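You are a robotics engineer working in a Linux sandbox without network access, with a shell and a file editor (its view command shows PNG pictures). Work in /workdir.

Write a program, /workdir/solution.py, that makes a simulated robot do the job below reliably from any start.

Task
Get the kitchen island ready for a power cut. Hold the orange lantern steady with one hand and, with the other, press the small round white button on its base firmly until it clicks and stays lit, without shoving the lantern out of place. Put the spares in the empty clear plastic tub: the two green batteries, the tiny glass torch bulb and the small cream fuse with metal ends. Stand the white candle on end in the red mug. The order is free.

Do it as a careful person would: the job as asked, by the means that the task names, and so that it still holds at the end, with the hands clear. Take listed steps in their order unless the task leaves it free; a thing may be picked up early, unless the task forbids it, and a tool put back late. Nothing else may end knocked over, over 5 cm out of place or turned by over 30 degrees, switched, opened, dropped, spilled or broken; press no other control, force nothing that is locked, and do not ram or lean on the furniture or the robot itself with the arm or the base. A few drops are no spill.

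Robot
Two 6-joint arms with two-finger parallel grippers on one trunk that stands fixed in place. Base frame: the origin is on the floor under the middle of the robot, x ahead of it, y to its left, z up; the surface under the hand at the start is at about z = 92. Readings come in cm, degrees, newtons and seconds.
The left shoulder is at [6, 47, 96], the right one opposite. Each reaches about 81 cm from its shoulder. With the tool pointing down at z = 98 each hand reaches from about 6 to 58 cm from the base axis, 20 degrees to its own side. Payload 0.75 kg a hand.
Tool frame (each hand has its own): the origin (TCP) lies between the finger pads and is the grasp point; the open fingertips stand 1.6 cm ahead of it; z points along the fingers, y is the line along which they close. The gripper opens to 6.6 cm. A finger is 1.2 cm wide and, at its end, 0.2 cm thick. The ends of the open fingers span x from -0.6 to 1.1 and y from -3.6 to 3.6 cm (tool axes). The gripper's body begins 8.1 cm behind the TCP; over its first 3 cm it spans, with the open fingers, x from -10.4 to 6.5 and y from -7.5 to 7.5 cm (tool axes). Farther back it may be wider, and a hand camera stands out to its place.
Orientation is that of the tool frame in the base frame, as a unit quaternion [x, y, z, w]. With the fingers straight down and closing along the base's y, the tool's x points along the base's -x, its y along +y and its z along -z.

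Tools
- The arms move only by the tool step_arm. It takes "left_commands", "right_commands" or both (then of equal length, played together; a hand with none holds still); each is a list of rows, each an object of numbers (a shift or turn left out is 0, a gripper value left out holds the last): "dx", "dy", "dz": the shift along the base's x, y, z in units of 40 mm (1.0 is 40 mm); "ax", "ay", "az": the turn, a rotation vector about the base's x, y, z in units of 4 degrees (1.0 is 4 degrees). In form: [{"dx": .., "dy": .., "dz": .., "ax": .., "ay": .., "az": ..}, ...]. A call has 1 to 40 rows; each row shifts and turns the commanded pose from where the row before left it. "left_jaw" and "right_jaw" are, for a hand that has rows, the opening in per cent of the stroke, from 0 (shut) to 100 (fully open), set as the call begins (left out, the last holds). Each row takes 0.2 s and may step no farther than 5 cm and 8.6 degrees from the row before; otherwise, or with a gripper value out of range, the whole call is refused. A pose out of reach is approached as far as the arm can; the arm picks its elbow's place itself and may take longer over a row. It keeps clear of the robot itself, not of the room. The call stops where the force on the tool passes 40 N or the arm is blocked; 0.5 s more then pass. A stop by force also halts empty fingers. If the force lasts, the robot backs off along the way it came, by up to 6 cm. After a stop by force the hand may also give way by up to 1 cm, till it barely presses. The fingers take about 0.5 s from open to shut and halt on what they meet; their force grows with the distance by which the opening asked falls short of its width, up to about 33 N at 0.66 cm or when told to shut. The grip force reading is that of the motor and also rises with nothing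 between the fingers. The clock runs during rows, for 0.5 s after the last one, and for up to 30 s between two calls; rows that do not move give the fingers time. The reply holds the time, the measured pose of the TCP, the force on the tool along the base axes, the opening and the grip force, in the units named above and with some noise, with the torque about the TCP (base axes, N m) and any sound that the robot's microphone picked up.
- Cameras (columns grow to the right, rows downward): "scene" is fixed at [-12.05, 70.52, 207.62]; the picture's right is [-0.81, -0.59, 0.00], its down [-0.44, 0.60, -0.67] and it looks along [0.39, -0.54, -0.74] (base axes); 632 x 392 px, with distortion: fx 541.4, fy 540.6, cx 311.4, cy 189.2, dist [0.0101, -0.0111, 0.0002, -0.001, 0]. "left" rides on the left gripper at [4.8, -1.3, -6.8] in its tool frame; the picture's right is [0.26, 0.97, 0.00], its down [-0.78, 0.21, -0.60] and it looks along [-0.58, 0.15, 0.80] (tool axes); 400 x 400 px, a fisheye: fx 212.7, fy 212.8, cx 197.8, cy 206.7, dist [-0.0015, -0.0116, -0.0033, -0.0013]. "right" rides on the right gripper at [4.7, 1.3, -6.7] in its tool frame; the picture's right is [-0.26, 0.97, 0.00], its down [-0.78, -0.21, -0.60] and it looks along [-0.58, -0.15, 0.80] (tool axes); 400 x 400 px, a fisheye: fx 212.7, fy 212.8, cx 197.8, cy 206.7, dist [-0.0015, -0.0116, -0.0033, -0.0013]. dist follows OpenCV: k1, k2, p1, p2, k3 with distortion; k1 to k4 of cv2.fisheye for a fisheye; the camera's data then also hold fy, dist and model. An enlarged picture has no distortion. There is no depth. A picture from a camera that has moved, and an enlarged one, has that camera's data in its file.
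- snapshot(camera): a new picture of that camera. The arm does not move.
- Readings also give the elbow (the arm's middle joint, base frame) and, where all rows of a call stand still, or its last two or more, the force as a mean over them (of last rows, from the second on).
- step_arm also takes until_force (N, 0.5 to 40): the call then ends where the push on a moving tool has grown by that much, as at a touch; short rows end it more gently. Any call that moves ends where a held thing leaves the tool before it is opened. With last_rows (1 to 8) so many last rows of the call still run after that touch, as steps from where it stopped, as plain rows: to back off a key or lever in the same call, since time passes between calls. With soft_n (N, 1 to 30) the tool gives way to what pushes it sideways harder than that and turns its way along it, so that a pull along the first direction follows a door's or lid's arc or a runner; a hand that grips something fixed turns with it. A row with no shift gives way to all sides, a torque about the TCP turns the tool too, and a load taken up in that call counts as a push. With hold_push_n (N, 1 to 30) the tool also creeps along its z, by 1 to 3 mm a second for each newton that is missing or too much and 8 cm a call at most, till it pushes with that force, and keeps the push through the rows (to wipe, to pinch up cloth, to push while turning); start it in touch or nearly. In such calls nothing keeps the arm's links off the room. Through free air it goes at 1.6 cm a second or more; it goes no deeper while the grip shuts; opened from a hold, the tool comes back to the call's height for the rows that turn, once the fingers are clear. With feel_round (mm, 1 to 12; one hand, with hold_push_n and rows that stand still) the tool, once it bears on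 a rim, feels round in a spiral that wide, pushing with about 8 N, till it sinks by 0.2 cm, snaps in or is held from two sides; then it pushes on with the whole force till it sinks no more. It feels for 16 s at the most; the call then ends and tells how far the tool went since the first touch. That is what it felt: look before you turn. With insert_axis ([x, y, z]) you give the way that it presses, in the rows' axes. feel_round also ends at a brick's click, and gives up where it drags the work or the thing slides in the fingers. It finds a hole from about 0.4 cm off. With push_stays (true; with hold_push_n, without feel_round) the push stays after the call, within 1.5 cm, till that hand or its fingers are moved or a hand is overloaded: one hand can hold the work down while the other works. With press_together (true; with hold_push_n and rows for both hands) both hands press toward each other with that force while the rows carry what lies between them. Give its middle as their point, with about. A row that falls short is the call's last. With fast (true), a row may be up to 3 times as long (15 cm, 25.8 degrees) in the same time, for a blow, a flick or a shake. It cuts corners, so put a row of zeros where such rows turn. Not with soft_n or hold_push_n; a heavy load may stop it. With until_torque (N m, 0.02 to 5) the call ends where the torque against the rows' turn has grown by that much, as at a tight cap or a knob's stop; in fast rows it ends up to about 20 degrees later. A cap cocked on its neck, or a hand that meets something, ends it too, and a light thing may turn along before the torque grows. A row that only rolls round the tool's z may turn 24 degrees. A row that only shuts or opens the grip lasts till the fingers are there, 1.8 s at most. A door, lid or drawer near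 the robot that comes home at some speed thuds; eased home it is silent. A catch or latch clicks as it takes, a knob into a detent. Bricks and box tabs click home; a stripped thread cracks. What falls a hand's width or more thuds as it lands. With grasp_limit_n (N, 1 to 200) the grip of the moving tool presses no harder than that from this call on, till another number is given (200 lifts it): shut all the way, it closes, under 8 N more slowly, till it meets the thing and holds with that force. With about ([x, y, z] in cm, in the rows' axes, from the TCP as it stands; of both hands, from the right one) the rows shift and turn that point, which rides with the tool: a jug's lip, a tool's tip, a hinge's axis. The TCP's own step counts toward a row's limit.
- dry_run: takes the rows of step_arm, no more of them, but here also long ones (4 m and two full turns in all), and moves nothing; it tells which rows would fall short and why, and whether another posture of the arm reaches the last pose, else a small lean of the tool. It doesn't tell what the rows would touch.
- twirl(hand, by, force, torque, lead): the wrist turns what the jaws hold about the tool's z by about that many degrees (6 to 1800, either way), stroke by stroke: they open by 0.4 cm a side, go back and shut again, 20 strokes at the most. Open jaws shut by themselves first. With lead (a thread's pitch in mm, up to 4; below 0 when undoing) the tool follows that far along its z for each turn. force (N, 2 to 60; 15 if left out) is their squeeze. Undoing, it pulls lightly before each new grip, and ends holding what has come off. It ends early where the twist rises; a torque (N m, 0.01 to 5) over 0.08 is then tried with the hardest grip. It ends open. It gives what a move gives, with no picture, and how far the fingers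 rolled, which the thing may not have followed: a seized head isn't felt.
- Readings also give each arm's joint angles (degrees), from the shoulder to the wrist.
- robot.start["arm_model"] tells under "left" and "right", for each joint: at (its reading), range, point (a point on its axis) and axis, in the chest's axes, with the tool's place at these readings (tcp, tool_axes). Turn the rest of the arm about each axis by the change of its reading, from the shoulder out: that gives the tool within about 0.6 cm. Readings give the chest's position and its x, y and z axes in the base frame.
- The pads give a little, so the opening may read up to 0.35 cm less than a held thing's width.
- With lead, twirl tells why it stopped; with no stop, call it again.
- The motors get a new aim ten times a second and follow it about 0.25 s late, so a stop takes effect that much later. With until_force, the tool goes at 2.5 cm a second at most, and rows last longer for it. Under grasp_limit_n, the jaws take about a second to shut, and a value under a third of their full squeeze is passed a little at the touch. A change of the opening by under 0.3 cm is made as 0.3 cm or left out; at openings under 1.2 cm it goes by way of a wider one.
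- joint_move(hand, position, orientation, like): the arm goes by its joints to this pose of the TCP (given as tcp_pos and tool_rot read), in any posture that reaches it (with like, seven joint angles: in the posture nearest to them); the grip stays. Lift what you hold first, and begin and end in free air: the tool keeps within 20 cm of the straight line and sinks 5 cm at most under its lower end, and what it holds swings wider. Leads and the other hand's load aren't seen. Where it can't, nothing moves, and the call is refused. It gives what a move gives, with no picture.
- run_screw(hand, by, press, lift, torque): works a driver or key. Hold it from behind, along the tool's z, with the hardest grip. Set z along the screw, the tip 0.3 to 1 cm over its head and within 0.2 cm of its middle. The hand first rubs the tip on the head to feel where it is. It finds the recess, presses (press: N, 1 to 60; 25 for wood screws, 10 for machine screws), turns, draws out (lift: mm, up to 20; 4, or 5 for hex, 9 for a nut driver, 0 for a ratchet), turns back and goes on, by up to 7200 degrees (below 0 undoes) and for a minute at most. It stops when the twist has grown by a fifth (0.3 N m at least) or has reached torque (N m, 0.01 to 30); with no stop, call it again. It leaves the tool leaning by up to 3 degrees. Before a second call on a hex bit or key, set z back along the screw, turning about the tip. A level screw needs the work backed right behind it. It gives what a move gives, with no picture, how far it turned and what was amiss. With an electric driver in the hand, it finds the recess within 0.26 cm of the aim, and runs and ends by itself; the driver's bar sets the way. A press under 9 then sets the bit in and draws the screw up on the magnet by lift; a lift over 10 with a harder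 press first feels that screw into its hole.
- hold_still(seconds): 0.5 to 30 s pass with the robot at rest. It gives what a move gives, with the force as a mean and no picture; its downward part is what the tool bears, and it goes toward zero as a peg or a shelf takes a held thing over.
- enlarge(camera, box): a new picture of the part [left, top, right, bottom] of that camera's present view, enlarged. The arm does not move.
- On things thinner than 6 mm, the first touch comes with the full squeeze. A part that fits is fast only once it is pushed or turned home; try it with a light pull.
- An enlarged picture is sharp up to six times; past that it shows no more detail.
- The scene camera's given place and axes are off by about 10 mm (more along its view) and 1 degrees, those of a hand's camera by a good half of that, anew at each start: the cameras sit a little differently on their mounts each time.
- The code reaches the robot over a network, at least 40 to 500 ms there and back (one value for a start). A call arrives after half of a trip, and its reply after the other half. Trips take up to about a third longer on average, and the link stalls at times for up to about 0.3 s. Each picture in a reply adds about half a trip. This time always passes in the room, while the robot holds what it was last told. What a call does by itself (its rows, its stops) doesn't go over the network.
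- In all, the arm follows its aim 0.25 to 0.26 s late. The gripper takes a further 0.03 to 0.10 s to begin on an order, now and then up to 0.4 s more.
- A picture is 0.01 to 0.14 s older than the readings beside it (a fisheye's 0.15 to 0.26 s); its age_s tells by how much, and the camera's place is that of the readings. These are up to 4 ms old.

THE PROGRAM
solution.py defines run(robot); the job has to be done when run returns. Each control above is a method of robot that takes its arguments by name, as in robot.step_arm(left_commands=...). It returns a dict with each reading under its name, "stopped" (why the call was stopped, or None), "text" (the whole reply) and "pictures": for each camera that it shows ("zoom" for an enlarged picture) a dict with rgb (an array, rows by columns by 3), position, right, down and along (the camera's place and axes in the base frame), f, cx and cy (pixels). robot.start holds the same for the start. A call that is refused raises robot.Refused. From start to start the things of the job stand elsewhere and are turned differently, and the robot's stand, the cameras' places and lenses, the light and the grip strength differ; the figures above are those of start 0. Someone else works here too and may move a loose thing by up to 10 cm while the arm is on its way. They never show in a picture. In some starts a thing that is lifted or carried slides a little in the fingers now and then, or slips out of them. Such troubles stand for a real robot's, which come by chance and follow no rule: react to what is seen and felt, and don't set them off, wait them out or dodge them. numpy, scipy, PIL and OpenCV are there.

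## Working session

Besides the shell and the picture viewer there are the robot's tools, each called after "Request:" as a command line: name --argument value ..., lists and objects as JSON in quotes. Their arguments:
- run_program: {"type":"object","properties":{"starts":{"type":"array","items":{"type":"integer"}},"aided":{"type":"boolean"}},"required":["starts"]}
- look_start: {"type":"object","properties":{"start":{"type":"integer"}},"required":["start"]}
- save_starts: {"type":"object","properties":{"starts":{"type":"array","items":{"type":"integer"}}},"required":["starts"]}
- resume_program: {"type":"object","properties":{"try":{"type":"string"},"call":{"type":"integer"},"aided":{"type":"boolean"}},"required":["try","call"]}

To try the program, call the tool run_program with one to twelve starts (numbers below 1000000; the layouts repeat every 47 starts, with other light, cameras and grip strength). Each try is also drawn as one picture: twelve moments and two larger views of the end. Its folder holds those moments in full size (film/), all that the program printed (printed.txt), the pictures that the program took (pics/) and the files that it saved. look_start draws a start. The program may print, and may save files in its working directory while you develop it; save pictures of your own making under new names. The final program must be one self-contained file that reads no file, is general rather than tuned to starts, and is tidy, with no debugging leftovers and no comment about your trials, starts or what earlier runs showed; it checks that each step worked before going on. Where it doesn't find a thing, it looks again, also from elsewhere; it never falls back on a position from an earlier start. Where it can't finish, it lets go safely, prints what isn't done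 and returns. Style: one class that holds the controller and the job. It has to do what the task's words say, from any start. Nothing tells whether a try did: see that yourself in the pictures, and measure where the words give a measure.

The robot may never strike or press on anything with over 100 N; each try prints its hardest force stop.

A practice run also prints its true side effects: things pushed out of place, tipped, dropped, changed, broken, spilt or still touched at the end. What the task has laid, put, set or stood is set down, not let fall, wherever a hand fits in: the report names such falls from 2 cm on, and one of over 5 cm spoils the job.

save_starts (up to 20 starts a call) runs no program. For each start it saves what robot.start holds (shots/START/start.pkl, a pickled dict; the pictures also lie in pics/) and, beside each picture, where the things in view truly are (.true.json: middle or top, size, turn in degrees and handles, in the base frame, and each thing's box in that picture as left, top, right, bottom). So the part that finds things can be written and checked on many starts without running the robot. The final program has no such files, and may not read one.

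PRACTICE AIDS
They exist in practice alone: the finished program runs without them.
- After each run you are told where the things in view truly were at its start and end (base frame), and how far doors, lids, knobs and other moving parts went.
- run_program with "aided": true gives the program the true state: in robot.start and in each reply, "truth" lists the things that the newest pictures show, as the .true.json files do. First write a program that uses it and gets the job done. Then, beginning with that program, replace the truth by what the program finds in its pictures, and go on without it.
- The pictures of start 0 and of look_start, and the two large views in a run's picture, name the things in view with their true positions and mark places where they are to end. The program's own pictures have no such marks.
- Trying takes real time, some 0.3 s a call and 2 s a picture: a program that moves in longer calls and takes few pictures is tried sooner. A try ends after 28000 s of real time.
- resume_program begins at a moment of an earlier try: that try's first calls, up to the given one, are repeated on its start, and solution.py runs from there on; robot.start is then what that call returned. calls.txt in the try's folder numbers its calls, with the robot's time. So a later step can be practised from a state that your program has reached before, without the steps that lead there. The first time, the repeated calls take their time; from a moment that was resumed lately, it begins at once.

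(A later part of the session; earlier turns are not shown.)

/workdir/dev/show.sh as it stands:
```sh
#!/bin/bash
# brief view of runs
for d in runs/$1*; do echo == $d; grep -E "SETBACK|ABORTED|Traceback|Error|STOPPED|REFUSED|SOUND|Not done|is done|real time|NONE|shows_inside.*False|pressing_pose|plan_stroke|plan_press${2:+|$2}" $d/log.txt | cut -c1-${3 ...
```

Request:
run_program --starts '[7,29,15,26,12,31]' --aided true

```text
start 7: the program ran to its end; ended at 777 s after 434 calls; force stops 0; side effects: none; picture: runs/022_start7/film.png
truly, at the start (base frame, cm): wind-up lantern middle [61.2, 9.0, 105.4], turned 178.0 degrees; lantern switch middle [61.4, 15.3, 96.5], slid to -0.0 (shut 0.0, open 0.4); torch battery middle [42.7, 43.4, 95.0], turned -31.0 degrees; food tub middle [55.0, 33.9, 95.5], turned -169.0 degrees; torch battery middle [62.0, 55.8, 95.0], turned 142.0 degrees; torch bulb middle [50.9, 23.9, 92.6], turned 26.0 degrees; cartridge fuse middle [52.7, 44.2, 92.7], turned -69.0 degrees; household candle middle [46.1, -9.7, 93.0], turned 22.0 degrees; red mug middle [59.5, -22.9, 96.5], turned 102.0 degrees; lantern crank middle [52.3, 9.3, 95.5], turned to 0.0 degrees (shut 0.0, open 360.0)
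truly, at the end (base frame, cm): wind-up lantern middle [61.0, 8.9, 105.4], turned 179.0 degrees; lantern switch middle [61.1, 15.2, 96.5], slid to -0.0 (shut 0.0, open 0.4); torch battery middle [54.4, 37.5, 95.4], turned 4.0 degrees; food tub middle [55.1, 34.1, 95.5], turned -169.0 degrees; torch battery middle [55.2, 32.0, 95.7], turned 84.0 degrees; cartridge fuse middle [58.3, 32.7, 93.1], turned -28.0 degrees; household candle middle [60.6, -24.8, 100.6], turned -14.0 degrees; red mug middle [59.5, -22.9, 96.5], turned 102.0 degrees
truly, parts that move: lantern switch slides from 0 (shut) to 4 (open) mm: -0 at the start, -0 to 4 on the way, -0 at the end; lantern crank turns from 0 (shut) to 360 (open) degrees: 0 at the start, 0 to 0.8 on the way, 0.7 at the end; island bowl cupboard right drawer slides from 0 (shut) to 300 (open) mm: 0 at the start, 0 to 0 on the way, 0 at the end; island gadget cupboard right drawer slides from 0 (shut) to 300 (open) mm: 0 at the start, 0 to 0 on the way, 0 at the end; island gadget cupboard left drawer slides from 0 (shut) to 300 (open) mm: 0 at the start, 0 to 0 on the way, 0 at the end

start 29: the program ran to its end; ended at 1101 s after 664 calls; force stops 7, the hardest at 40 N; side effects: none; picture: runs/022_start29/film.png
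truly, at the start (base frame, cm): wind-up lantern middle [62.1, -1.6, 105.4], turned -35.0 degrees; lantern switch middle [58.4, -6.8, 96.5], slid to -0.0 (shut 0.0, open 0.4); torch battery middle [60.5, 31.7, 95.0], turned -155.0 degrees; food tub middle [65.0, 19.8, 95.5], turned -89.0 degrees; torch battery middle [54.2, 30.9, 95.0], turned -57.0 degrees; torch bulb middle [46.4, 17.7, 92.6], turned -55.0 degrees; cartridge fuse middle [47.4, 10.0, 92.7], turned 64.0 degrees; household candle middle [52.2, -24.9, 93.0], turned 20.0 degrees; red mug middle [58.8, -43.6, 96.5], turned -72.0 degrees
truly, at the end (base frame, cm): wind-up lantern middle [63.1, -2.5, 105.4], turned -79.0 degrees; lantern switch middle [56.9, -3.7, 96.5], slid to -0.0 (shut 0.0, open 0.4); torch battery middle [67.9, 18.5, 94.1], turned -167.0 degrees; food tub middle [65.0, 19.8, 95.5], turned -89.0 degrees; torch battery middle [62.3, 19.5, 95.4], turned -111.0 degrees; cartridge fuse middle [63.0, 15.6, 93.1], turned 83.0 degrees; household candle middle [58.5, -41.8, 100.6], turned -11.0 degrees; red mug middle [58.8, -43.6, 96.5], turned -72.0 degrees; lantern crank middle [64.9, -11.2, 95.5], turned to -0.4 degrees (shut 0.0, open 360.0); juice glass middle [78.0, 0.0, 96.8], turned 90.0 degrees; juice glass middle [77.0, -23.0, 96.8], turned 90.0 degrees; coconut piece middle [78.7, 14.3, 93.1], turned 96.0 degrees; coconut piece middle [83.3, 14.3, 93.1], turned 78.0 degrees; island gadget cupboard left drawer middle [61.8, -15.3, 76.8], slid to 0.0 (shut 0.0, open 30.0); prep dish middle [81.0, 17.0, 93.2], turned 90.0 degrees; coconut piece middle [78.7, 19.7, 93.1], turned 105.0 degrees
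truly, parts that move: lantern switch slides from 0 (shut) to 4 (open) mm: -0 at the start, -0 to 4 on the way, -0 at the end; island bowl cupboard right drawer slides from 0 (shut) to 300 (open) mm: 0 at the start, 0 to 0 on the way, 0 at the end; lantern crank turns from 0 (shut) to 360 (open) degrees: 0 at the start, -0.4 to 0 on the way, -0.4 at the end; island gadget cupboard left drawer slides from 0 (shut) to 300 (open) mm: 0 at the start, 0 to 0 on the way, 0 at the end; island gadget cupboard right drawer slides from 0 (shut) to 300 (open) mm: 0 at the start, 0 to 0 on the way, 0 at the end
aborted

start 15: the program ran to its end; ended at 461 s after 275 calls; force stops 0; side effects: none; picture: runs/022_start15/film.png
truly, at the start (base frame, cm): wind-up lantern middle [52.7, -5.7, 105.4], turned -114.0 degrees; lantern switch middle [46.9, -3.2, 96.5], slid to -0.0 (shut 0.0, open 0.4); torch battery middle [67.7, 26.6, 95.0], turned 74.0 degrees; food tub middle [64.8, 16.3, 95.5], turned -100.0 degrees; torch battery middle [59.2, 41.0, 95.0], turned -150.0 degrees; torch bulb middle [53.9, 8.5, 92.6], turned -176.0 degrees; cartridge fuse middle [49.2, 31.3, 92.7], turned 22.0 degrees; household candle middle [51.7, -23.7, 93.0], turned -178.0 degrees; red mug middle [64.2, -35.3, 96.5], turned -133.0 degrees; lantern crank middle [49.1, -13.9, 95.5], turned to 0.0 degrees (shut 0.0, open 360.0)
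truly, at the end (base frame, cm): wind-up lantern middle [52.9, -5.9, 105.4], turned -115.0 degrees; lantern switch middle [47.2, -3.2, 96.5], slid to -0.0 (shut 0.0, open 0.4); torch battery middle [62.6, 17.2, 95.4], turned 115.0 degrees; food tub middle [64.7, 16.3, 95.5], turned -100.0 degrees; torch battery middle [66.9, 16.7, 95.4], turned 153.0 degrees; torch bulb middle [68.0, 13.5, 93.0], turned -110.0 degrees; cartridge fuse middle [65.7, 13.0, 93.1], turned 64.0 degrees; household candle middle [66.1, -34.6, 100.6], turned -130.0 degrees; red mug middle [64.2, -35.3, 96.5], turned -133.0 degrees
truly, parts that move: lantern switch slides from 0 (shut) to 4 (open) mm: -0 at the start, -0 to 4 on the way, -0 at the end; lantern crank turns from 0 (shut) to 360 (open) degrees: 0 at the start, 0 to 0 on the way, 0 at the end; island bowl cupboard right drawer slides from 0 (shut) to 300 (open) mm: 0 at the start, 0 to 0 on the way, 0 at the end; island gadget cupboard left drawer slides from 0 (shut) to 300 (open) mm: 0 at the start, 0 to 0 on the way, 0 at the end; kitchen scale tare button slides from 0 (shut) to 2 (open) mm: -0 at the start, -0 to -0 on the way, -0 at the end

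start 26: the program ran to its end; ended at 616 s after 313 calls; force stops 0; side effects: none; picture: runs/022_start26/film.png
truly, at the start (base frame, cm): wind-up lantern middle [52.1, -21.4, 105.4], turned 98.0 degrees; torch battery middle [40.1, 7.0, 95.0], turned 87.0 degrees; food tub middle [55.4, -1.2, 95.5], turned -19.0 degrees; torch battery middle [48.8, 31.9, 95.0], turned 83.0 degrees; torch bulb middle [41.4, -4.5, 92.6], turned -72.0 degrees; cartridge fuse middle [50.2, 9.6, 92.7], turned -103.0 degrees; household candle middle [38.8, -35.3, 93.0], turned 165.0 degrees; red mug middle [50.2, -36.5, 96.5], turned -153.0 degrees; sugar cane stick middle [64.2, 43.0, 93.4], turned -175.0 degrees
truly, at the end (base frame, cm): wind-up lantern middle [51.2, -21.5, 105.4], turned 98.0 degrees; lantern switch middle [57.5, -20.6, 96.5], slid to -0.0 (shut 0.0, open 0.4); torch battery middle [56.9, -4.9, 95.4], turned 58.0 degrees; food tub middle [55.3, -1.5, 95.5], turned -19.0 degrees; torch battery middle [53.8, -1.4, 95.4], turned 158.0 degrees; household candle middle [52.2, -35.8, 100.6], turned -103.0 degrees; red mug middle [50.2, -36.5, 96.5], turned -153.0 degrees
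truly, parts that move: lantern switch slides from 0 (shut) to 4 (open) mm: -0 at the start, -0 to 4 on the way, -0 at the end; island bowl cupboard left drawer slides from 0 (shut) to 300 (open) mm: 0 at the start, 0 to 0 on the way, 0 at the end; cane mill crank turns from 0 (shut) to 360 (open) degrees: -0 at the start, -0 to -0 on the way, -0 at the end; lantern crank turns from 0 (shut) to 360 (open) degrees: 0 at the start, 0 to 0 on the way, -0 at the end; island bowl cupboard right drawer slides from 0 (shut) to 300 (open) mm: 0 at the start, 0 to 0 on the way, 0 at the end; island gadget cupboard left drawer slides from 0 (shut) to 300 (open) mm: 0 at the start, 0 to 0 on the way, 0 at the end; island gadget cupboard right drawer slides from 0 (shut) to 300 (open) mm: 0 at the start, 0 to 0 on the way, 0 at the end

start 12: the program ran to its end; ended at 539 s after 291 calls; force stops 0; side effects: none; picture: runs/022_start12/film.png
truly, at the start (base frame, cm): wind-up lantern middle [48.6, -18.8, 105.4], turned 138.0 degrees; lantern switch middle [52.8, -14.1, 96.5], slid to -0.0 (shut 0.0, open 0.4); torch battery middle [43.4, 16.7, 95.0], turned 179.0 degrees; food tub middle [51.3, -1.9, 95.5], turned -9.0 degrees; torch battery middle [52.6, 15.9, 95.0], turned 98.0 degrees; torch bulb middle [36.4, -10.3, 92.6], turned -85.0 degrees; cartridge fuse middle [36.8, 1.6, 92.7], turned -67.0 degrees; household candle middle [37.0, -35.3, 93.0], turned 130.0 degrees; red mug middle [37.9, -50.5, 96.5], turned 77.0 degrees; lantern crank middle [42.0, -12.9, 95.5], turned to 0.0 degrees (shut 0.0, open 360.0); sugar cane stick middle [59.2, 38.0, 93.4], turned -176.0 degrees; sugar cane stick middle [62.8, 38.0, 93.4], turned -4.0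 degrees; juice glass middle [63.0, -15.0, 96.8], turned 90.0 degrees; juice glass middle [65.0, 60.0, 96.8], turned 90.0 degrees; juice glass middle [62.0, -38.0, 96.8], turned 90.0 degrees
truly, at the end (base frame, cm): wind-up lantern middle [48.5, -18.9, 105.4], turned 140.0 degrees; lantern switch middle [52.5, -14.1, 96.5], slid to -0.0 (shut 0.0, open 0.4); torch battery middle [52.5, -4.8, 95.4], turned 163.0 degrees; food tub middle [50.7, -2.5, 95.5], turned -7.0 degrees; torch battery middle [48.8, -2.0, 95.4], turned 37.0 degrees; cartridge fuse middle [49.7, 1.0, 93.1], turned -97.0 degrees; household candle middle [37.5, -52.2, 100.6], turned -156.0 degrees; red mug middle [37.9, -50.5, 96.5], turned 77.0 degrees; sugar cane stick middle [59.2, 38.0, 93.4], turned -176.0 degrees; juice glass middle [62.0, -38.0, 96.8], turned 90.0 degrees; lantern crank middle [41.6, -13.3, 95.5], turned to -0.0 degrees (shut 0.0, open 360.0)
truly, parts that move: lantern switch slides from 0 (shut) to 4 (open) mm: -0 at the start, -0 to 4 on the way, -0 at the end; lantern crank turns from 0 (shut) to 360 (open) degrees: 0 at the start, 0 to 0 on the way, -0 at the end; island bowl cupboard left drawer slides from 0 (shut) to 300 (open) mm: 0 at the start, 0 to 0 on the way, 0 at the end; cane mill crank turns from 0 (shut) to 360 (open) degrees: -0 at the start, -0 to -0 on the way, -0 at the end; island bowl cupboard right drawer slides from 0 (shut) to 300 (open) mm: 0 at the start, 0 to 0 on the way, 0 at the end; island gadget cupboard left drawer slides from 0 (shut) to 300 (open) mm: 0 at the start, 0 to 0 on the way, 0 at the end; island gadget cupboard right drawer slides from 0 (shut) to 300 (open) mm: 0 at the start, 0 to 0 on the way, 0 at the end

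start 31: the program ran to its end; ended at 481 s after 289 calls; force stops 0; side effects: none; picture: runs/022_start31/film.png
truly, at the start (base frame, cm): wind-up lantern middle [56.4, -5.0, 105.4], turned -174.0 degrees; lantern switch middle [55.7, 1.3, 96.5], slid to -0.0 (shut 0.0, open 0.4); torch battery middle [40.4, 18.9, 95.0], turned 153.0 degrees; food tub middle [53.7, 9.9, 95.5], turned 11.0 degrees; torch battery middle [59.6, 22.9, 95.0], turned 133.0 degrees; torch bulb middle [43.9, 3.3, 92.6], turned -73.0 degrees; cartridge fuse middle [37.7, 32.1, 92.7], turned -153.0 degrees; household candle middle [41.2, -13.9, 93.0], turned -60.0 degrees; red mug middle [48.9, -33.5, 96.5], turned 54.0 degrees; lantern crank middle [47.6, -5.9, 95.5], turned to 0.0 degrees (shut 0.0, open 360.0)
truly, at the end (base frame, cm): wind-up lantern middle [56.6, -5.1, 105.4], turned -176.0 degrees; lantern switch middle [56.2, 1.3, 96.5], slid to -0.0 (shut 0.0, open 0.4); torch battery middle [52.9, 12.3, 95.4], turned -171.0 degrees; food tub middle [53.8, 10.2, 95.5], turned 16.0 degrees; torch battery middle [53.3, 7.8, 95.4], turned 110.0 degrees; torch bulb middle [56.5, 7.5, 93.0], turned -134.0 degrees; cartridge fuse middle [58.0, 8.8, 93.1], turned 27.0 degrees; household candle middle [47.9, -35.4, 100.6], turned -155.0 degrees; red mug middle [48.9, -33.5, 96.5], turned 54.0 degrees
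truly, parts that move: lantern switch slides from 0 (shut) to 4 (open) mm: -0 at the start, -0 to 4 on the way, -0 at the end; lantern crank turns from 0 (shut) to 360 (open) degrees: 0 at the start, 0 to 0 on the way, -0 at the end; island bowl cupboard right drawer slides from 0 (shut) to 300 (open) mm: 0 at the start, 0 to 0 on the way, 0 at the end; island gadget cupboard left drawer slides from 0 (shut) to 300 (open) mm: 0 at the start, 0 to 0 on the way, 0 at the end; citrus press lever turns from 0 (shut) to 80 (open) degrees: -0 at the start, -0 to -0 on the way, -0 at the end
```

```bash
cd /workdir; ls; ls runs 2>/dev/null | tail; bash dev/show.sh 022 | head -200
```

```text
dev
pics
runs
shots
solution.py
src
start0
020_start25
020_start6
020_start9
021_start1
022_start12
022_start15
022_start26
022_start29
022_start31
022_start7
== runs/022_start12
  59    127s SETBACK the bulb does not show where it was
  95    200s   shows_inside bulb(55.0,-0.6,0.0,-142) False err(-0.6,-1.4,-12) z1.0 t45
 127    258s   shows_inside bulb(55.0,-0.6,0.0,-142) False err(0.1,-1.3,-20) z1.0 t67
 156    308s   shows_inside bulb(55.0,-0.6,0.0,-142) False err(0.1,-1.3,-20) z1.0 t67
 196    370s  plan_press none
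 196    370s  pressing_pose lantern(48.5,-19.3,0.0,138) -> lantern(48.5,-19.3,0.0,216)
 197    370s  plan_stroke right 13/13 lift 0 cost 0.5 y_z 0.42
 222    422s  plan_press left 3.6 push [ 0.03 -0.47  0.88] q [ -67.   37.   80.   99.   33. -151.] hold z [-0.89 -0.   -0.45] q [32. -8. 96.  6. 30. -
   SOUND 246 heard click
 268    497s  plan_stroke right 13/13 lift 0 cost 0.5 y_z 0.35
The job is done.
real time 918 cpu 78
== runs/022_start15
   STOPPED 102 stopped in row 5 (left hand): the held thing left the tool; the commanded pose is now the measured one
 104    186s SETBACK the battery has slipped out of the left hand
 220    376s  plan_press left 2.1 push [0.   0.47 0.88] q [-65.  25.  93.  80.  35. -11.] hold z [-0.97  0.01 -0.26] q [ 29.  16.  75.  67.  39. 107.]
 220    376s  pressing_pose lantern(52.9,-5.9,0.0,-114) -> lantern(52.9,-5.9,0.0,-114)
 221    376s  plan_press left 2.1 push [ 0.31 -0.37  0.88] q [-64.  24.  94.  80.  34. 126.] hold z [-0.97  0.   -0.26] q [ 29.  16.  73.  66.  40. -7
   SOUND 246 heard click
The job is done.
real time 773 cpu 56
== runs/022_start26
  46    102s SETBACK the fuse has to be gripped anew
  82    180s SETBACK the bulb does not show where it was
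 116    248s   shows_inside bulb(58.6,-1.3,0.0,-178) False err(-0.7,-1.0,-4) z1.0 t45
 151    311s   shows_inside bulb(58.6,-1.3,0.0,-178) False err(-0.7,-1.0,-4) z1.0 t45
 179    365s   shows_inside fuse(56.3,0.9,0.0,-175) False err(-0.1,-0.4,-180) z1.1 t18
 179    365s   shows_inside bulb(58.6,-1.3,0.0,-178) False err(-0.7,-0.9,-3) z1.0 t45
 218    432s  plan_press none
 218    432s  pressing_pose lantern(51.7,-21.6,0.0,98) -> lantern(51.7,-21.6,0.0,207)
 219    432s  plan_stroke right 19/19 lift 0 cost 0.5 y_z 0.80
 241    489s  plan_press left 4.4 push [ 0.06 -0.48  0.87] q [ -62.   42.   75.  122.   27. -159.] hold z [-0.85 -0.02 -0.53] q [29. -4. 89. -4. 37.  
   SOUND 267 heard click
 289    569s  plan_stroke right 18/18 lift 0 cost 0.5 y_z 0.84
The job is done.
real time 1080 cpu 86
== runs/022_start29
  85    170s   shows_inside bulb(69.5,18.4,0.0,173) False err(3.9,-3.1,153) z1.0 t112
 118    227s   shows_inside bulb(69.5,18.4,0.0,173) False err(3.9,-3.1,153) z1.0 t112
 150    282s   shows_inside bulb(69.5,18.4,0.0,173) False err(4.3,-5.9,174) z0.9 t157
 190    343s  plan_press none
 190    343s  pressing_pose lantern(62.5,-1.9,0.0,-37) -> lantern(61.8,-2.9,0.0,225)
 191    343s  plan_stroke right 1/17 lift 0 cost 18.6 y_z 1.00
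 215    391s  plan_stroke right 1/16 lift 0 cost 18.2 y_z 1.00
 234    421s  plan_stroke right 1/15 lift 0 cost 18.5 y_z 1.00
 254    452s  plan_stroke right 2/14 lift 0 cost 9.6 y_z 0.99
 277    487s  plan_stroke right 2/14 lift 0 cost 9.6 y_z 0.99
 300    523s  plan_stroke right 3/12 lift 0 cost 6.0 y_z -0.98
   STOPPED 311 stopped in row 5 (right hand): the force on the tool passed its limit at 40 N (the readings are from after the stop); the commanded pos
 311    540s SETBACK the right arm was stopped: stopped in row 5 (right hand): the force on the tool passed its limit at 40 N (the readings are from a
 322    556s  plan_press left 8.8 push [0.34 0.69 0.63] q [-60.  47.  61.  86.  36. -57.] hold z [ 0.02  1.   -0.04] q [ 43.  36.  50. -72.  20. -19.]
 322    556s  pressing_pose lantern(62.7,-3.1,0.0,-65) -> lantern(62.7,-3.1,0.0,-65)
 323    556s  plan_press left 8.4 push [0.34 0.73 0.59] q [-59.  45.  62.  80.  31. -50.] hold z [-0.38  0.91 -0.17] q [  33.   36.   45.   36.   23. 
 331    575s  route NONE
 331    575s SETBACK the left arm has no clear way
 342    593s  plan_press left 8.6 push [0.28 0.72 0.63] q [-60.  46.  62.  84.  35. -59.] hold z [ 0.04  1.   -0.05] q [ 43.  37.  49. -72.  22. -19.]
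 342    593s  pressing_pose lantern(62.6,-2.9,0.0,-65) -> lantern(62.1,-4.5,0.0,226)
 343    593s  plan_stroke right 3/12 lift 0 cost 6.7 y_z 1.00
 366    636s  plan_stroke right 4/9 lift 0 cost 4.9 y_z -1.00
 389    674s  plan_stroke right 4/6 lift 0 cost 4.4 y_z -0.90
 409    707s  plan_stroke right 4/4 lift 0 cost 2.5 y_z 0.59
 429    739s  plan_stroke right 2/2 lift 2 cost 14.8 y_z -0.78
   STOPPED 443 stopped in row 7 (right hand): the force on the tool passed its limit at 40 N (the readings are from after the stop); the commanded pos
 443    759s SETBACK the right arm was stopped: stopped in row 7 (right hand): the force on the tool passed its limit at 40 N (the readings are from a
 454    772s  plan_press left 8.0 push [ 0.3  -0.33  0.89] q [-52.  33.  82.  81.  26. 138.] hold z [-0.76  0.61 -0.21] q [ 40.  34.  46. -34.  25. -4
 454    772s  pressing_pose lantern(64.0,-4.5,0.0,-115) -> lantern(64.0,-4.5,0.0,-115)
 455    772s  plan_press left 8.1 push [0.26 0.4  0.88] q [-52.  32.  81.  73.  23.  37.] hold z [-0.96  0.19 -0.21] q [ 29.  36.  42.  46.  33. -90.]
   SOUND 479 heard click
 503    849s  plan_stroke right 3/13 lift 2 cost 15.1 y_z -0.99
   STOPPED 516 stopped in row 6 (right hand): the force on the tool passed its limit at 40 N (the readings are from after the stop); the commanded pos
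 516    871s SETBACK the right arm was stopped: stopped in row 6 (right hand): the force on the tool passed its limit at 40 N (the readings are from a
 527    885s  plan_stroke right 3/12 lift 0 cost 6.2 y_z -0.97
 547    921s  plan_stroke right 2/9 lift 2 cost 22.4 y_z 1.00
 561    942s SETBACK something is in the right hand's way
 572    957s  plan_stroke right 3/9 lift 0 cost 6.4 y_z 1.00
   STOPPED 584 stopped in row 3 (right hand): the force on the tool passed its limit at 40 N (the readings are from after the stop); the commanded pos
 584    975s SETBACK the right arm was stopped: stopped in row 3 (right hand): the force on the tool passed its limit at 40 N (the readings are from a
 595    990s  plan_stroke right 1/9 lift 2 cost 31.5 y_z 0.99
   STOPPED 612 stopped in row 5 (right hand): the force on the tool passed its limit at 40 N (the readings are from after the stop); the commanded pos
 612   1020s SETBACK the right arm was stopped: stopped in row 5 (right hand): the force on the tool passed its limit at 40 N (the readings are from a
 624   1038s  plan_stroke right 3/9 lift 0 cost 5.8 y_z 0.99
   STOPPED 635 stopped in row 20 (right hand): the force on the tool passed its limit at 40 N (the readings are from after the stop); the commanded po
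 635   1059s SETBACK the right arm was stopped: stopped in row 20 (right hand): the force on the tool passed its limit at 40 N (the readings are from 
 646   1074s  plan_stroke right 2/8 lift 0 cost 9.0 y_z -1.00
   STOPPED 657 stopped in row 3 (right hand): the force on the tool passed its limit at 40 N (the readings are from after the stop); the commanded pos
 657   1092s SETBACK the right arm was stopped: stopped in row 3 (right hand): the force on the tool passed its limit at 40 N (the readings are from a
ABORTED time cap
real time 1940 cpu 109
== runs/022_start31
 120    209s   shows_inside bulb(57.6,5.2,0.0,-47) False err(1.1,-2.3,177) z1.0 t45
 150    258s   shows_inside bulb(57.6,5.2,0.0,-47) False err(1.1,-2.3,177) z1.0 t45
 191    332s  plan_press none
 191    332s  pressing_pose lantern(55.7,-5.5,0.0,-174) -> lantern(54.6,-4.1,0.0,232)
 192    332s  plan_stroke left 3/8 lift 0 cost 6.6 y_z -1.00
 192    332s  plan_stroke right 8/8 lift 0 cost 0.7 y_z 0.32
 215    374s  plan_press left 2.7 push [ 0.04 -0.52  0.85] q [ -63.   28.   98.  100.   50. -156.] hold z [-0.95  0.   -0.31] q [ 37.  16.  71.  30.  
   SOUND 242 heard click
 265    442s  plan_stroke left 3/8 lift 0 cost 6.5 y_z -1.00
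 265    442s  plan_stroke right 8/8 lift 0 cost 0.7 y_z 0.17
The job is done.
real time 824 cpu 62
== runs/022_start7
  36     77s SETBACK the fuse does not show where it was
 131    252s   shows_inside bulb(58.1,37.5,0.0,-77) False err(0.4,-0.0,8) z1.0 t0
 205    368s  plan_press none
 205    368s  pressing_pose lantern(61.3,8.9,0.0,177) -> lantern(59.2,9.0,0.0,281)
 206    368s  plan_stroke left 10/18 lift 0 cost 1.6 y_z -0.94
 228    417s  plan_stroke left 8/8 lift 0 cost 1.3 y_z 0.94
 249    459s  plan_press right 4.8 push [ 0.02 -0.49  0.87] q [ 61.  37.  78. -97.  27.  68.] hold z [ 0.68  0.64 -0.36] q [ -34.   22.   60.   -5.   
   SOUND 276 heard click
 307    544s  plan_stroke left 10/18 lift 0 cost 1.6 y_z 0.95
 328    589s  plan_stroke left 9/9 lift 0 cost 1.2 y_z -0.95
 348    632s  plan_stroke left 3/3 lift 0 cost 3.2 y_z -0.78
 369    668s  plan_stroke left 2/2 lift 0 cost 4.6 y_z -0.64
 389    703s  plan_stroke left 2/2 lift 0 cost 4.3 y_z -0.51
 409    737s  plan_stroke left 2/2 lift 0 cost 4.0 y_z 0.30
The job is done.
real time 1298 cpu 76
```

```bash
cd /workdir; wc -l src/*.py; cat dev/show.sh; cat dev/full.py
```

```text
    42 src/00_head.py
   245 src/10_geom.py
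   257 src/20_views.py
   122 src/30_things.py
   208 src/35_find.py
   283 src/40_ctrl.py
   208 src/50_see.py
   127 src/60_track.py
   227 src/70_carry.py
   225 src/80_lantern.py
    49 src/90_main.py
     4 src/99_run.py
  1997 total
#!/bin/bash
# brief view of runs
for d in runs/$1*; do echo == $d; grep -E "SETBACK|ABORTED|Traceback|Error|STOPPED|REFUSED|SOUND|Not done|is done|real time|NONE|shows_inside.*False|pressing_pose|plan_stroke|plan_press${2:+|$2}" $d/log.txt | cut -c1-${3:-150}; done
import sys,shutil; sys.path.insert(0,'/workdir/dev')
import trace_job, harness
def run(robot):
    shutil.copy('/workdir/dev/job.py','job.py')
    harness.main(robot, lambda r: trace_job.Traced(r).run())
```

```bash
cd /workdir; cat src/00_head.py src/10_geom.py src/30_things.py
```

```text
"""Gets the kitchen island ready for a power cut.

The scene camera's pictures are joined into a chart of the worktop's grain.
Each hand picture is matched to that chart, which tells where the hand truly
is. Things are found by fitting simple solids to their colours and edges, and
every move is planned against those solids.

Lengths are in cm, angles in degrees and forces in N, all in the base frame.
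"""
from types import SimpleNamespace

import cv2
import numpy as np
from scipy.optimize import least_squares, minimize
from scipy.spatial.transform import Rotation

TOP = 92.0                              # height of the worktop
UP = np.array([0.0, 0.0, 1.0])
DOWN = np.diag([-1.0, 1.0, -1.0])       # the tool, pointing straight down
CELL = 0.12                             # size of a cell of the chart
CHART_LOW = np.array([20.0, -80.0])
CHART_SHAPE = (600, 1320)
WORK_LOW, WORK_HIGH = np.array([28.0, -62.0]), np.array([74.0, 60.0])
FREE_DEPTH = 28.0                       # of the worktop's front strip, which holds only the job's things

STROKE = 6.6                            # full opening of a gripper
TIP = np.array([0.25, 0.0, 1.6])        # middle of the fingertips, tool frame
TIP_HALF_WIDTH = 0.5
JOINT_SPREAD = np.array([1.5, 1.0, 1.0, 4.0, 1.5, 2.0])    # likely errors of the joints' readings
STIFFNESS = np.array([6.0, 2.6, 7.0, 1.2, 0.9, 0.4])       # of the joints, N m a degree
JOINT_WEIGHTS = np.array([2.0, 1.5, 1.2, 0.5, 0.7, 0.3])   # how much each joint's turn sweeps
POSE_SPREAD = np.array([0.2, 0.2, 0.2, 0.5, 0.5, 0.5])     # likely errors of the pose once those are known

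BAR = 26.2                              # height of the lantern's handle
BUTTON = np.array([0.0, -6.6, 4.5])     # middle of the button's face, lantern frame
TUB_STRAIGHT, TUB_CORNER, TUB_HEIGHT = 3.7, 2.2, 7.0
TUB_FLOOR, MUG_FLOOR = 0.4, 0.6
RELIEF = 6.0                            # share of the lantern's weight that a hand takes up to move it


class Setback(Exception):
    """A step did not work and may be tried afresh."""


# ---------------------------------------------------------------- geometry

def unit(v):
    v = np.asarray(v, float)
    return v / (np.linalg.norm(v, axis=-1, keepdims=True) + 1e-12)


def length(v):
    return np.sqrt(np.einsum("...i,...i", v, v))


def turn(vector):
    """The rotation matrix of a rotation vector."""
    return Rotation.from_rotvec(vector, degrees=True).as_matrix()


def turn_between(start, end):
    """The rotation vector that takes one orientation to another."""
    return Rotation.from_matrix(end @ np.swapaxes(start, -1, -2)).as_rotvec(degrees=True)


def about(axis, angle):
    """Rotation matrices about the x (0), y (1) or z (2) axis."""
    angle = np.radians(angle)
    i, j = (axis + 1) % 3, (axis + 2) % 3
    matrix = np.zeros(np.shape(angle) + (3, 3))
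    matrix[..., axis, axis] = 1
    matrix[..., i, i] = matrix[..., j, j] = np.cos(angle)
    matrix[..., j, i] = np.sin(angle)
    matrix[..., i, j] = -np.sin(angle)
    return matrix


def heading(angle):
    return about(2, angle)[..., 0]


def bearing(v):
    return np.degrees(np.arctan2(v[..., 1], v[..., 0]))


def wrap(angle):
    return (angle + 180) % 360 - 180


def frame(z, y):
    """Tool orientations that point along z and close as nearly as may be along y."""
    z = unit(z)
    x = unit(np.cross(y, z))
    return np.stack(np.broadcast_arrays(x, np.cross(z, x), z), axis=-1)


def at_height(point, height):
    return np.array([point[0], point[1], TOP + height])


def among(options, index):
    """Some or one of a set of options, whose properties are arrays."""
    return SimpleNamespace(**{name: values[index] for name, values in vars(options).items()})


def cheapest(plans):
    """The cheapest of some plans, or None if none is possible."""
    return min((plan for plan in plans if plan and np.isfinite(plan.cost)), key=lambda plan: plan.cost, default=None)


def ring(centre, axis, radius, count=24):
    a = unit(np.cross(axis, UP if abs(unit(axis)[2]) < 0.9 else [1.0, 0, 0]))
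    b = np.cross(unit(axis), a)
    angle = np.linspace(0, 2 * np.pi, count, endpoint=False)[:, None]
    return centre + radius * (a * np.cos(angle) + b * np.sin(angle))


# -------------------------------------------------------------- kinematics

def make_arm(name, start):
    """An arm's dimensions and state. Mirrored joints are given a common sense."""
    model = start["arm_model"][name]
    joints = [i for i, (low, high) in enumerate(model["range"]) if high > low]
    points, axes = np.array(model["point"])[joints], np.array(model["axis"])[joints]
    shoulder, elbow, wrist, tcp = points[1], points[2], points[4], np.array(model["tcp"])
    sense = np.ones(6)
    sense[[0, 3, 5]] = np.sign([axes[0] @ UP, axes[3] @ (wrist - elbow), axes[5] @ (tcp - wrist)])
    q = np.array(model["at"])[joints] * sense
    lean = np.degrees(np.arctan2((elbow - shoulder) @ heading(q[0]), (elbow - shoulder)[2]))
    limits = np.sort(np.array(model["range"])[joints] * sense[:, None], axis=1)
    return SimpleNamespace(
        name=name, joints=joints, sense=sense, low=limits[:, 0], high=limits[:, 1],
        shoulder=shoulder + start["chest position"], crook=lean - q[1],
        links=length([elbow - shoulder, wrist - elbow, tcp - wrist]),
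        way=np.ones(6), friction=np.full(6, 0.8), aim=None, burden=np.zeros(3),
        offsets=np.zeros(6), slip=np.zeros(6), fixes=[], lens=None, lens_axes=None, lens_error=np.zeros(3),
        opening=STROKE, held=None, way_out=None)


def chain(arm, q):
    """Elbow, wrist and TCP positions, and the forearm's and the tool's orientations."""
    q = np.asarray(q, float)
    swing = about(2, q[..., 0])
    elbow = arm.shoulder + arm.links[0] * (swing @ about(1, q[..., 1] + arm.crook))[..., 2]
    forearm = swing @ about(1, q[..., 1] + q[..., 2]) @ about(2, q[..., 3])
    wrist = elbow + arm.links[1] * forearm[..., 2]
    tool = forearm @ about(1, q[..., 4]) @ about(2, q[..., 5])
    return elbow, wrist, wrist + arm.links[2] * tool[..., 2], forearm, tool


def forward(arm, q):
    _, _, tcp, _, tool = chain(arm, q)
    return tcp, tool


def inverse(arm, tcp, tool, branch):
    """Joint angles for tool poses; branch is the sign of the wrist's bend."""
    upper, lower, hand = arm.links
    reach = tcp - hand * tool[..., 2] - arm.shoulder
    span = length(reach)
    bend = np.arccos(np.clip((span ** 2 - upper ** 2 - lower ** 2) / (2 * upper * lower), -1, 1))
    lean = np.arccos(reach[..., 2] / span) - np.arctan2(lower * np.sin(bend), upper + lower * np.cos(bend))
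    swing, lean, bend = bearing(reach), np.degrees(lean), np.degrees(bend)
    rest = np.swapaxes(about(2, swing) @ about(1, lean + bend), -1, -2) @ tool
    roll = np.arctan2(branch * rest[..., 1, 2], branch * rest[..., 0, 2])
    pitch = branch * np.arccos(np.clip(rest[..., 2, 2], -1, 1))
    spin = np.arctan2(branch * rest[..., 2, 1], -branch * rest[..., 2, 0])
    return np.stack([swing, lean - arm.crook, bend + arm.crook, *np.degrees([roll, pitch, spin])], axis=-1)


def comfort(arm, q):
    """Degrees to the nearest joint limit or singular posture; negative if there is none to spare."""
    motor = q - arm.offsets
    limits = np.minimum(motor - arm.low - 4, arm.high - 4 - motor).min(axis=-1)
    elbow = np.minimum(q[..., 2] - arm.crook - 27, 150 - q[..., 2])
    return np.minimum(limits, np.minimum(elbow, np.abs(q[..., 4]) - 11))


def effort(start, end):
    """A small cost for going from one posture to another, most for bending the wrist the other way."""
    return np.abs(end - start) @ [1, 1, 1, 1, 1, 0.6] / 100 + (start[..., 4] * end[..., 4] < 0)


def joint_torques(arm, q, force):
    """The torques (N m) with which the fingertips exert a force."""
    elbow, wrist, tcp, forearm, tool = chain(arm, q)
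    across = about(2, q[0])[:, 1]
    axes = np.array([UP, across, across, forearm[:, 2], forearm[:, 1], tool[:, 2]])
    levers = tcp + tool @ TIP - np.array([arm.shoulder, arm.shoulder, elbow, wrist, wrist, wrist])
    return np.cross(axes, levers) @ force / 100


def trail(arm, q, way):
    """How far the aim has to lead each joint that moves forward (way 1) or backward (-1)."""
    reach = length((chain(arm, q)[1] - arm.shoulder)[:2])
    return way * arm.friction * [0.2, 0.14 + 0.018 * reach, 0.45, 0.3, 0.3, 0.3] - [0, 0.3 + 0.018 * reach, 0.3, 0, 0.1, 0]


# -------------------------------------------------------------- collisions

def hand_spheres(arm, opening):
    """Spheres (x, y, z, radius) in the tool frame that cover the hand."""
    side = 1 if arm.shoulder[1] < 0 else -1
    spheres = [(0, 0, -20, 4.0), (0, 0, -15.5, 3.8), (-1, 0, -11.5, 3.3), (-5, 0, -11.3, 2.2),
               (-8.2, 0, -11, 3.2), (5.2, 1.45 * side, -7.6, 1.4), (3.3, 1.45 * side, -8.1, 0.8)]
    spheres += [(x, y, -8.5, 1.45) for x in (-1.2, 1.2) for y in np.linspace(-6.4, 6.4, 7)]
    for back, radius in ((0.15, 0.15), (0.7, 0.26), (1.4, 0.4), (2.3, 0.58), (3.5, 0.82), (5.0, 1.12), (7.0, 1.3)):
        spread = min(TIP_HALF_WIDTH + 0.35 * back, 2.8) - radius
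        middle = TIP[0] * max(0.0, 1 - back / 7)
        spheres += [(middle + x, sign * (opening / 2 + radius), TIP[2] - back, radius)
                    for x in (-spread, 0, spread) for sign in (-1, 1)]
    return np.array(spheres, float)


def arm_spheres(arm, q, opening, load=None):
    """Centres and radii of the spheres that cover an arm, its hand and the load, given as spheres in the tool frame."""
    elbow, wrist, tcp, _, tool = chain(arm, q)
    local = hand_spheres(arm, opening)
    if load is not None:
        local = np.vstack([local, load])
    hand = tcp[..., None, :] + local[:, :3] @ np.swapaxes(tool, -1, -2)
    links = [arm.shoulder + (elbow - arm.shoulder) * t for t in (0.6, 0.8, 1.0)]
    links += [elbow + (wrist - elbow) * t for t in (0.17, 0.33, 0.5, 0.67, 0.83)]
    centres = np.concatenate([np.stack(links, axis=-2), hand], axis=-2)
    return centres, np.r_[np.full(len(links), 3.8), local[:, 3]]


def box_distance(a, b):
    """Signed distance from a rectangle, given how far a point lies beyond each pair of sides."""
    return np.hypot(np.maximum(a, 0), np.maximum(b, 0)) + np.minimum(np.maximum(a, b), 0)


def cylinder(start, end, radius):
    """A cylinder with flat ends, as a distance function."""
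    axis, middle, half = unit(end - start), (start + end) / 2, length(end - start) / 2

    def distance(p):
        along = (p - middle) @ axis
        return box_distance(length(p - middle - along[..., None] * axis) - radius, np.abs(along) - half)
    return distance


def rod(start, end, radius):
    """A rod with round ends, as a distance function."""
    def distance(p):
        along = np.clip(np.sum((p - start) * (end - start), axis=-1) / (length(end - start) ** 2 + 1e-9), 0, 1)
        return length(p - start - along[..., None] * (end - start)) - radius
    return distance


MAST = rod(np.array([-3.0, 0, TOP]), np.array([-3.0, 0, 200]), 9.0)


def worktop(p):
    return p[..., 2] - TOP


def eased(solid, point, radius=3.0):
    """A solid that gives way round a point where the fingertips are meant to come close."""
    return lambda p: solid(p) + radius / 2 * np.exp(-(length(p - point) / radius) ** 4)


def clearance(centres, radii, solids):
    """The least gap between sets of spheres and any of the solids."""
    gap = np.full(centres.shape[:-2], 8.0)
    for solid in solids:
        if centres.size and solid(centres[..., ::9, :]).min() < 22:
            gap = np.minimum(gap, (solid(centres) - radii).min(axis=-1))
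    return gap


def arm_solids(arm, q):
    """An arm at rest, as solids for the other one to avoid."""
    elbow, wrist, tcp, _, tool = chain(arm, q)
    half = arm.opening / 2 + 1
    rods = [((0, 0, -20), (0, 0, -11.5), 4.0), ((-3, 0, -11), (-8.2, 0, -11), 3.2),
            ((0, -6, -8.5), (0, 6, -8.5), 2.7), ((0, 0, -8), (5.2, 0, -7.6), 2.9),
            ((0, -half, -4.5), (0, half, -4.5), 3.0), ((0, -half, 0.3), (0, half, 0.3), 1.4)]
    return ([rod(arm.shoulder, elbow, 4.5), rod(elbow, wrist, 4.0)]
            + [rod(tcp + tool @ start, tcp + tool @ end, radius) for start, end, radius in rods])


def own_gap(arm, q, centres, radii):
    """The gap between a hand, with its load, and the links of its own arm."""
    elbow, wrist = (point[..., None, :] for point in chain(arm, q)[:2])
    links = [rod(elbow, wrist, 2.8), rod(arm.shoulder, elbow, 4.0), rod(arm.shoulder - 12 * UP, arm.shoulder, 9.0)]
    return clearance(centres[..., 11:, :], radii[11:], links)


# ------------------------------------------------------------------ things

# Each kind of thing as cylinders (from, to, radius) in its own frame, whose origin is on the worktop.
SHAPES = {
    "lantern": [((0, 0, 0), (0, 0, 11.2), 6.0), ((0, 0, 19.4), (0, 0, 20.6), 5.4), ((0, 0, 11), (0, 0, 21.3), 4.4),
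                ((0, 0, 21), (0, 0, 22.1), 2.2), ((-4.6, 0, BAR), (4.6, 0, BAR), 0.55),
                ((-4.1, 0, 21), (-4.1, 0, BAR), 0.55), ((4.1, 0, 21), (4.1, 0, BAR), 0.55),
                ((7, 0, 2), (7, 0, 8.5), 0.9), ((7.4, 0, 2.6), (10.9, 0, 2.6), 1.05)],
    "mug": [((0, 0, 0), (0, 0, 9), 3.9), ((5.6, 0, 1.5), (5.6, 0, 8.2), 2.2)],
    "tub": [((0, 0, 0), (0, 0, TUB_HEIGHT), TUB_STRAIGHT + TUB_CORNER)],
    "battery": [((0, 0, 0), (0, 0, 6), 1.7)],
    "lying battery": [((-3, 0, 1.7), (3, 0, 1.7), 1.7)],
    "fuse": [((-2.5, 0, 0.7), (2.5, 0, 0.7), 0.7)],
    "bulb": [((-1.4, 0, 0.6), (1.4, 0, 0.6), 0.6)],
    "candle": [((-8, 0, 1.05), (8, 0, 1.05), 1.05)],
    "standing candle": [((0, 0, 0), (0, 0, 17.5), 1.5)],
}

# How each kind is gripped: its width, the opening on the way to it and the force.
GRIPS = {"lantern": (1.0, 3.8, 200), "battery": (3.4, 5.6, 200), "lying battery": (3.4, 5.2, 200),
         "fuse": (1.4, 2.8, 20), "bulb": (1.1, 2.5, 7), "candle": (2.1, 3.6, 200)}

SMALL = ("fuse", "bulb")


def make_thing(kind, centre, yaw=0.0, score=0.0):
    """A thing is home once it is where the job wants it. Its credit is how many poor close views are overlooked."""
    return SimpleNamespace(kind=kind, centre=np.array(centre, float), yaw=float(yaw), score=score, home=False, credit=0)


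def worktop_before(arm):
    """The part of the worktop that an arm reaches easily, as a target for setting things down."""
    return make_thing("worktop", arm.shoulder)


def on(thing, points):
    """Points of a thing's own frame, in the base frame."""
    return thing.centre + np.asarray(points, float) @ about(2, thing.yaw).T


def tub_walls(tub):
    def distance(p):
        x, y, z = np.moveaxis((p - tub.centre) @ about(2, tub.yaw), -1, 0)
        side = box_distance(np.abs(x) - TUB_STRAIGHT, np.abs(y) - TUB_STRAIGHT) - TUB_CORNER + 0.05 * (TUB_HEIGHT - z)
        return box_distance(np.abs(side) - 0.15, z - TUB_HEIGHT)
    return distance


def thing_solids(thing):
    if thing.kind == "tub":
        return [tub_walls(thing)]
    return [cylinder(*on(thing, [start, end]), radius) for start, end, radius in SHAPES[thing.kind]]


def thing_spheres(kind):
    """Centres, in its own frame, and radii of spheres that fill a kind of thing."""
    centres, radii = [], []
    for start, end, radius in SHAPES[kind]:
        start, end = np.array([start, end], float)
        inset = unit(end - start) * min(0.6 * radius, length(end - start) / 2)
        count = int(length(end - start) / radius / 1.5) + 1 + (length(end - start) > 2 * radius)
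        centres += list(np.linspace(start + inset, end - inset, count))
        radii += [radius] * count
    return np.array(centres), np.array(radii)


def room_for(kind, origins, facings, solids):
    """The gap that a kind of thing leaves to some solids at each of some poses."""
    centres, radii = thing_spheres(kind)
    return clearance(origins[..., None, :] + centres @ np.swapaxes(facings, -1, -2), radii, solids)


def back_of_worktop(edge):
    """Where glasses and dishes stand, and the tall machines behind them, as one solid."""
    def distance(p):
        depth, height = p[..., 0] - edge, p[..., 2] - TOP
        return np.minimum(box_distance(FREE_DEPTH - depth, height - 10), box_distance(FREE_DEPTH + 14 - depth, height - 45))
    return distance


def grasps(kind, random, count):
    """Random grasps in a thing's own frame: the TCPs, the tool's orientations and what each costs."""
    def drawn(limit):
        return random.uniform(-limit, limit, count)

    tools = DOWN @ about(2, 180 * random.integers(0, 2, count))
    if kind == "battery":
        tools, heights = about(2, drawn(180)) @ about(1, drawn(55)) @ tools, 5.0 + drawn(0.4)
        points, depths = heights[:, None] * UP, np.full(count, 1.0)
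        costs = 1.5 * np.abs(tools[:, 2, 0]) + 2 * (heights - 4.6) ** 2
    elif kind == "lantern":
        tools = about(0, drawn(100)) @ about(1, drawn(75)) @ tools
        over_weight = 0.8 - 0.85 * tools[:, 0, 2]       # the crank's side is heavier, and the pads bear near their tips
        points = np.c_[over_weight, np.zeros(count), np.full(count, BAR)]
        depths, costs = np.full(count, 1.3), 1.5 * np.abs(tools[:, 2, 1])
    else:
        radius, daring = SHAPES[kind][0][2], np.abs(drawn(1))
        askew = daring * drawn(32) * (kind in SMALL)        # the fingers turn a small thing square as they shut
        tools = about(2, askew) @ about(0, daring * drawn(36)) @ about(1, drawn(56)) @ tools
        points = np.c_[(kind == "candle") * (4.5 + drawn(1.2)), np.zeros(count), np.full(count, radius)]
        lean, roll = np.abs(tools[:, 2, :2]).T
        depths = np.minimum((radius - 0.1 - (radius + 0.3) * roll - TIP_HALF_WIDTH * lean) / -tools[:, 2, 2], 1.2)
        costs = lean + 4 * roll + 60 * roll ** 2 + (askew / 9) ** 2
    return points + depths[:, None] * tools[..., 2] - tools @ TIP, tools, costs


def presses(lantern, random, count):
    """Random poses of a shut hand with its tip on the button: the TCPs, the orientations and what each costs."""
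    inward = heading(lantern.yaw + 90)
    tools = frame(inward + random.normal(0, 0.7, (count, 3)), random.normal(size=(count, 3)))
    push = inward @ tools
    tip_first = (push[:, 2] > 0.15 + np.abs(push[:, :2]) @ [0.36, 0.43]) & (tools[:, 2, 2] < 0)
    costs = 5 * (1 - push[:, 2]) + 6 * np.maximum(-push[:, 0], 0)
    return on(lantern, BUTTON) - touch_points(tools, inward), tools, np.where(tip_first, costs, np.inf)


def touch_points(tools, way):
    """From the TCP to where a shut hand first touches what it moves toward."""
    leading = TIP + [TIP_HALF_WIDTH, 0.15, 0] * np.clip(2 * way @ tools, -1, 1)
    return np.einsum("...ij,...j", tools, leading)
```

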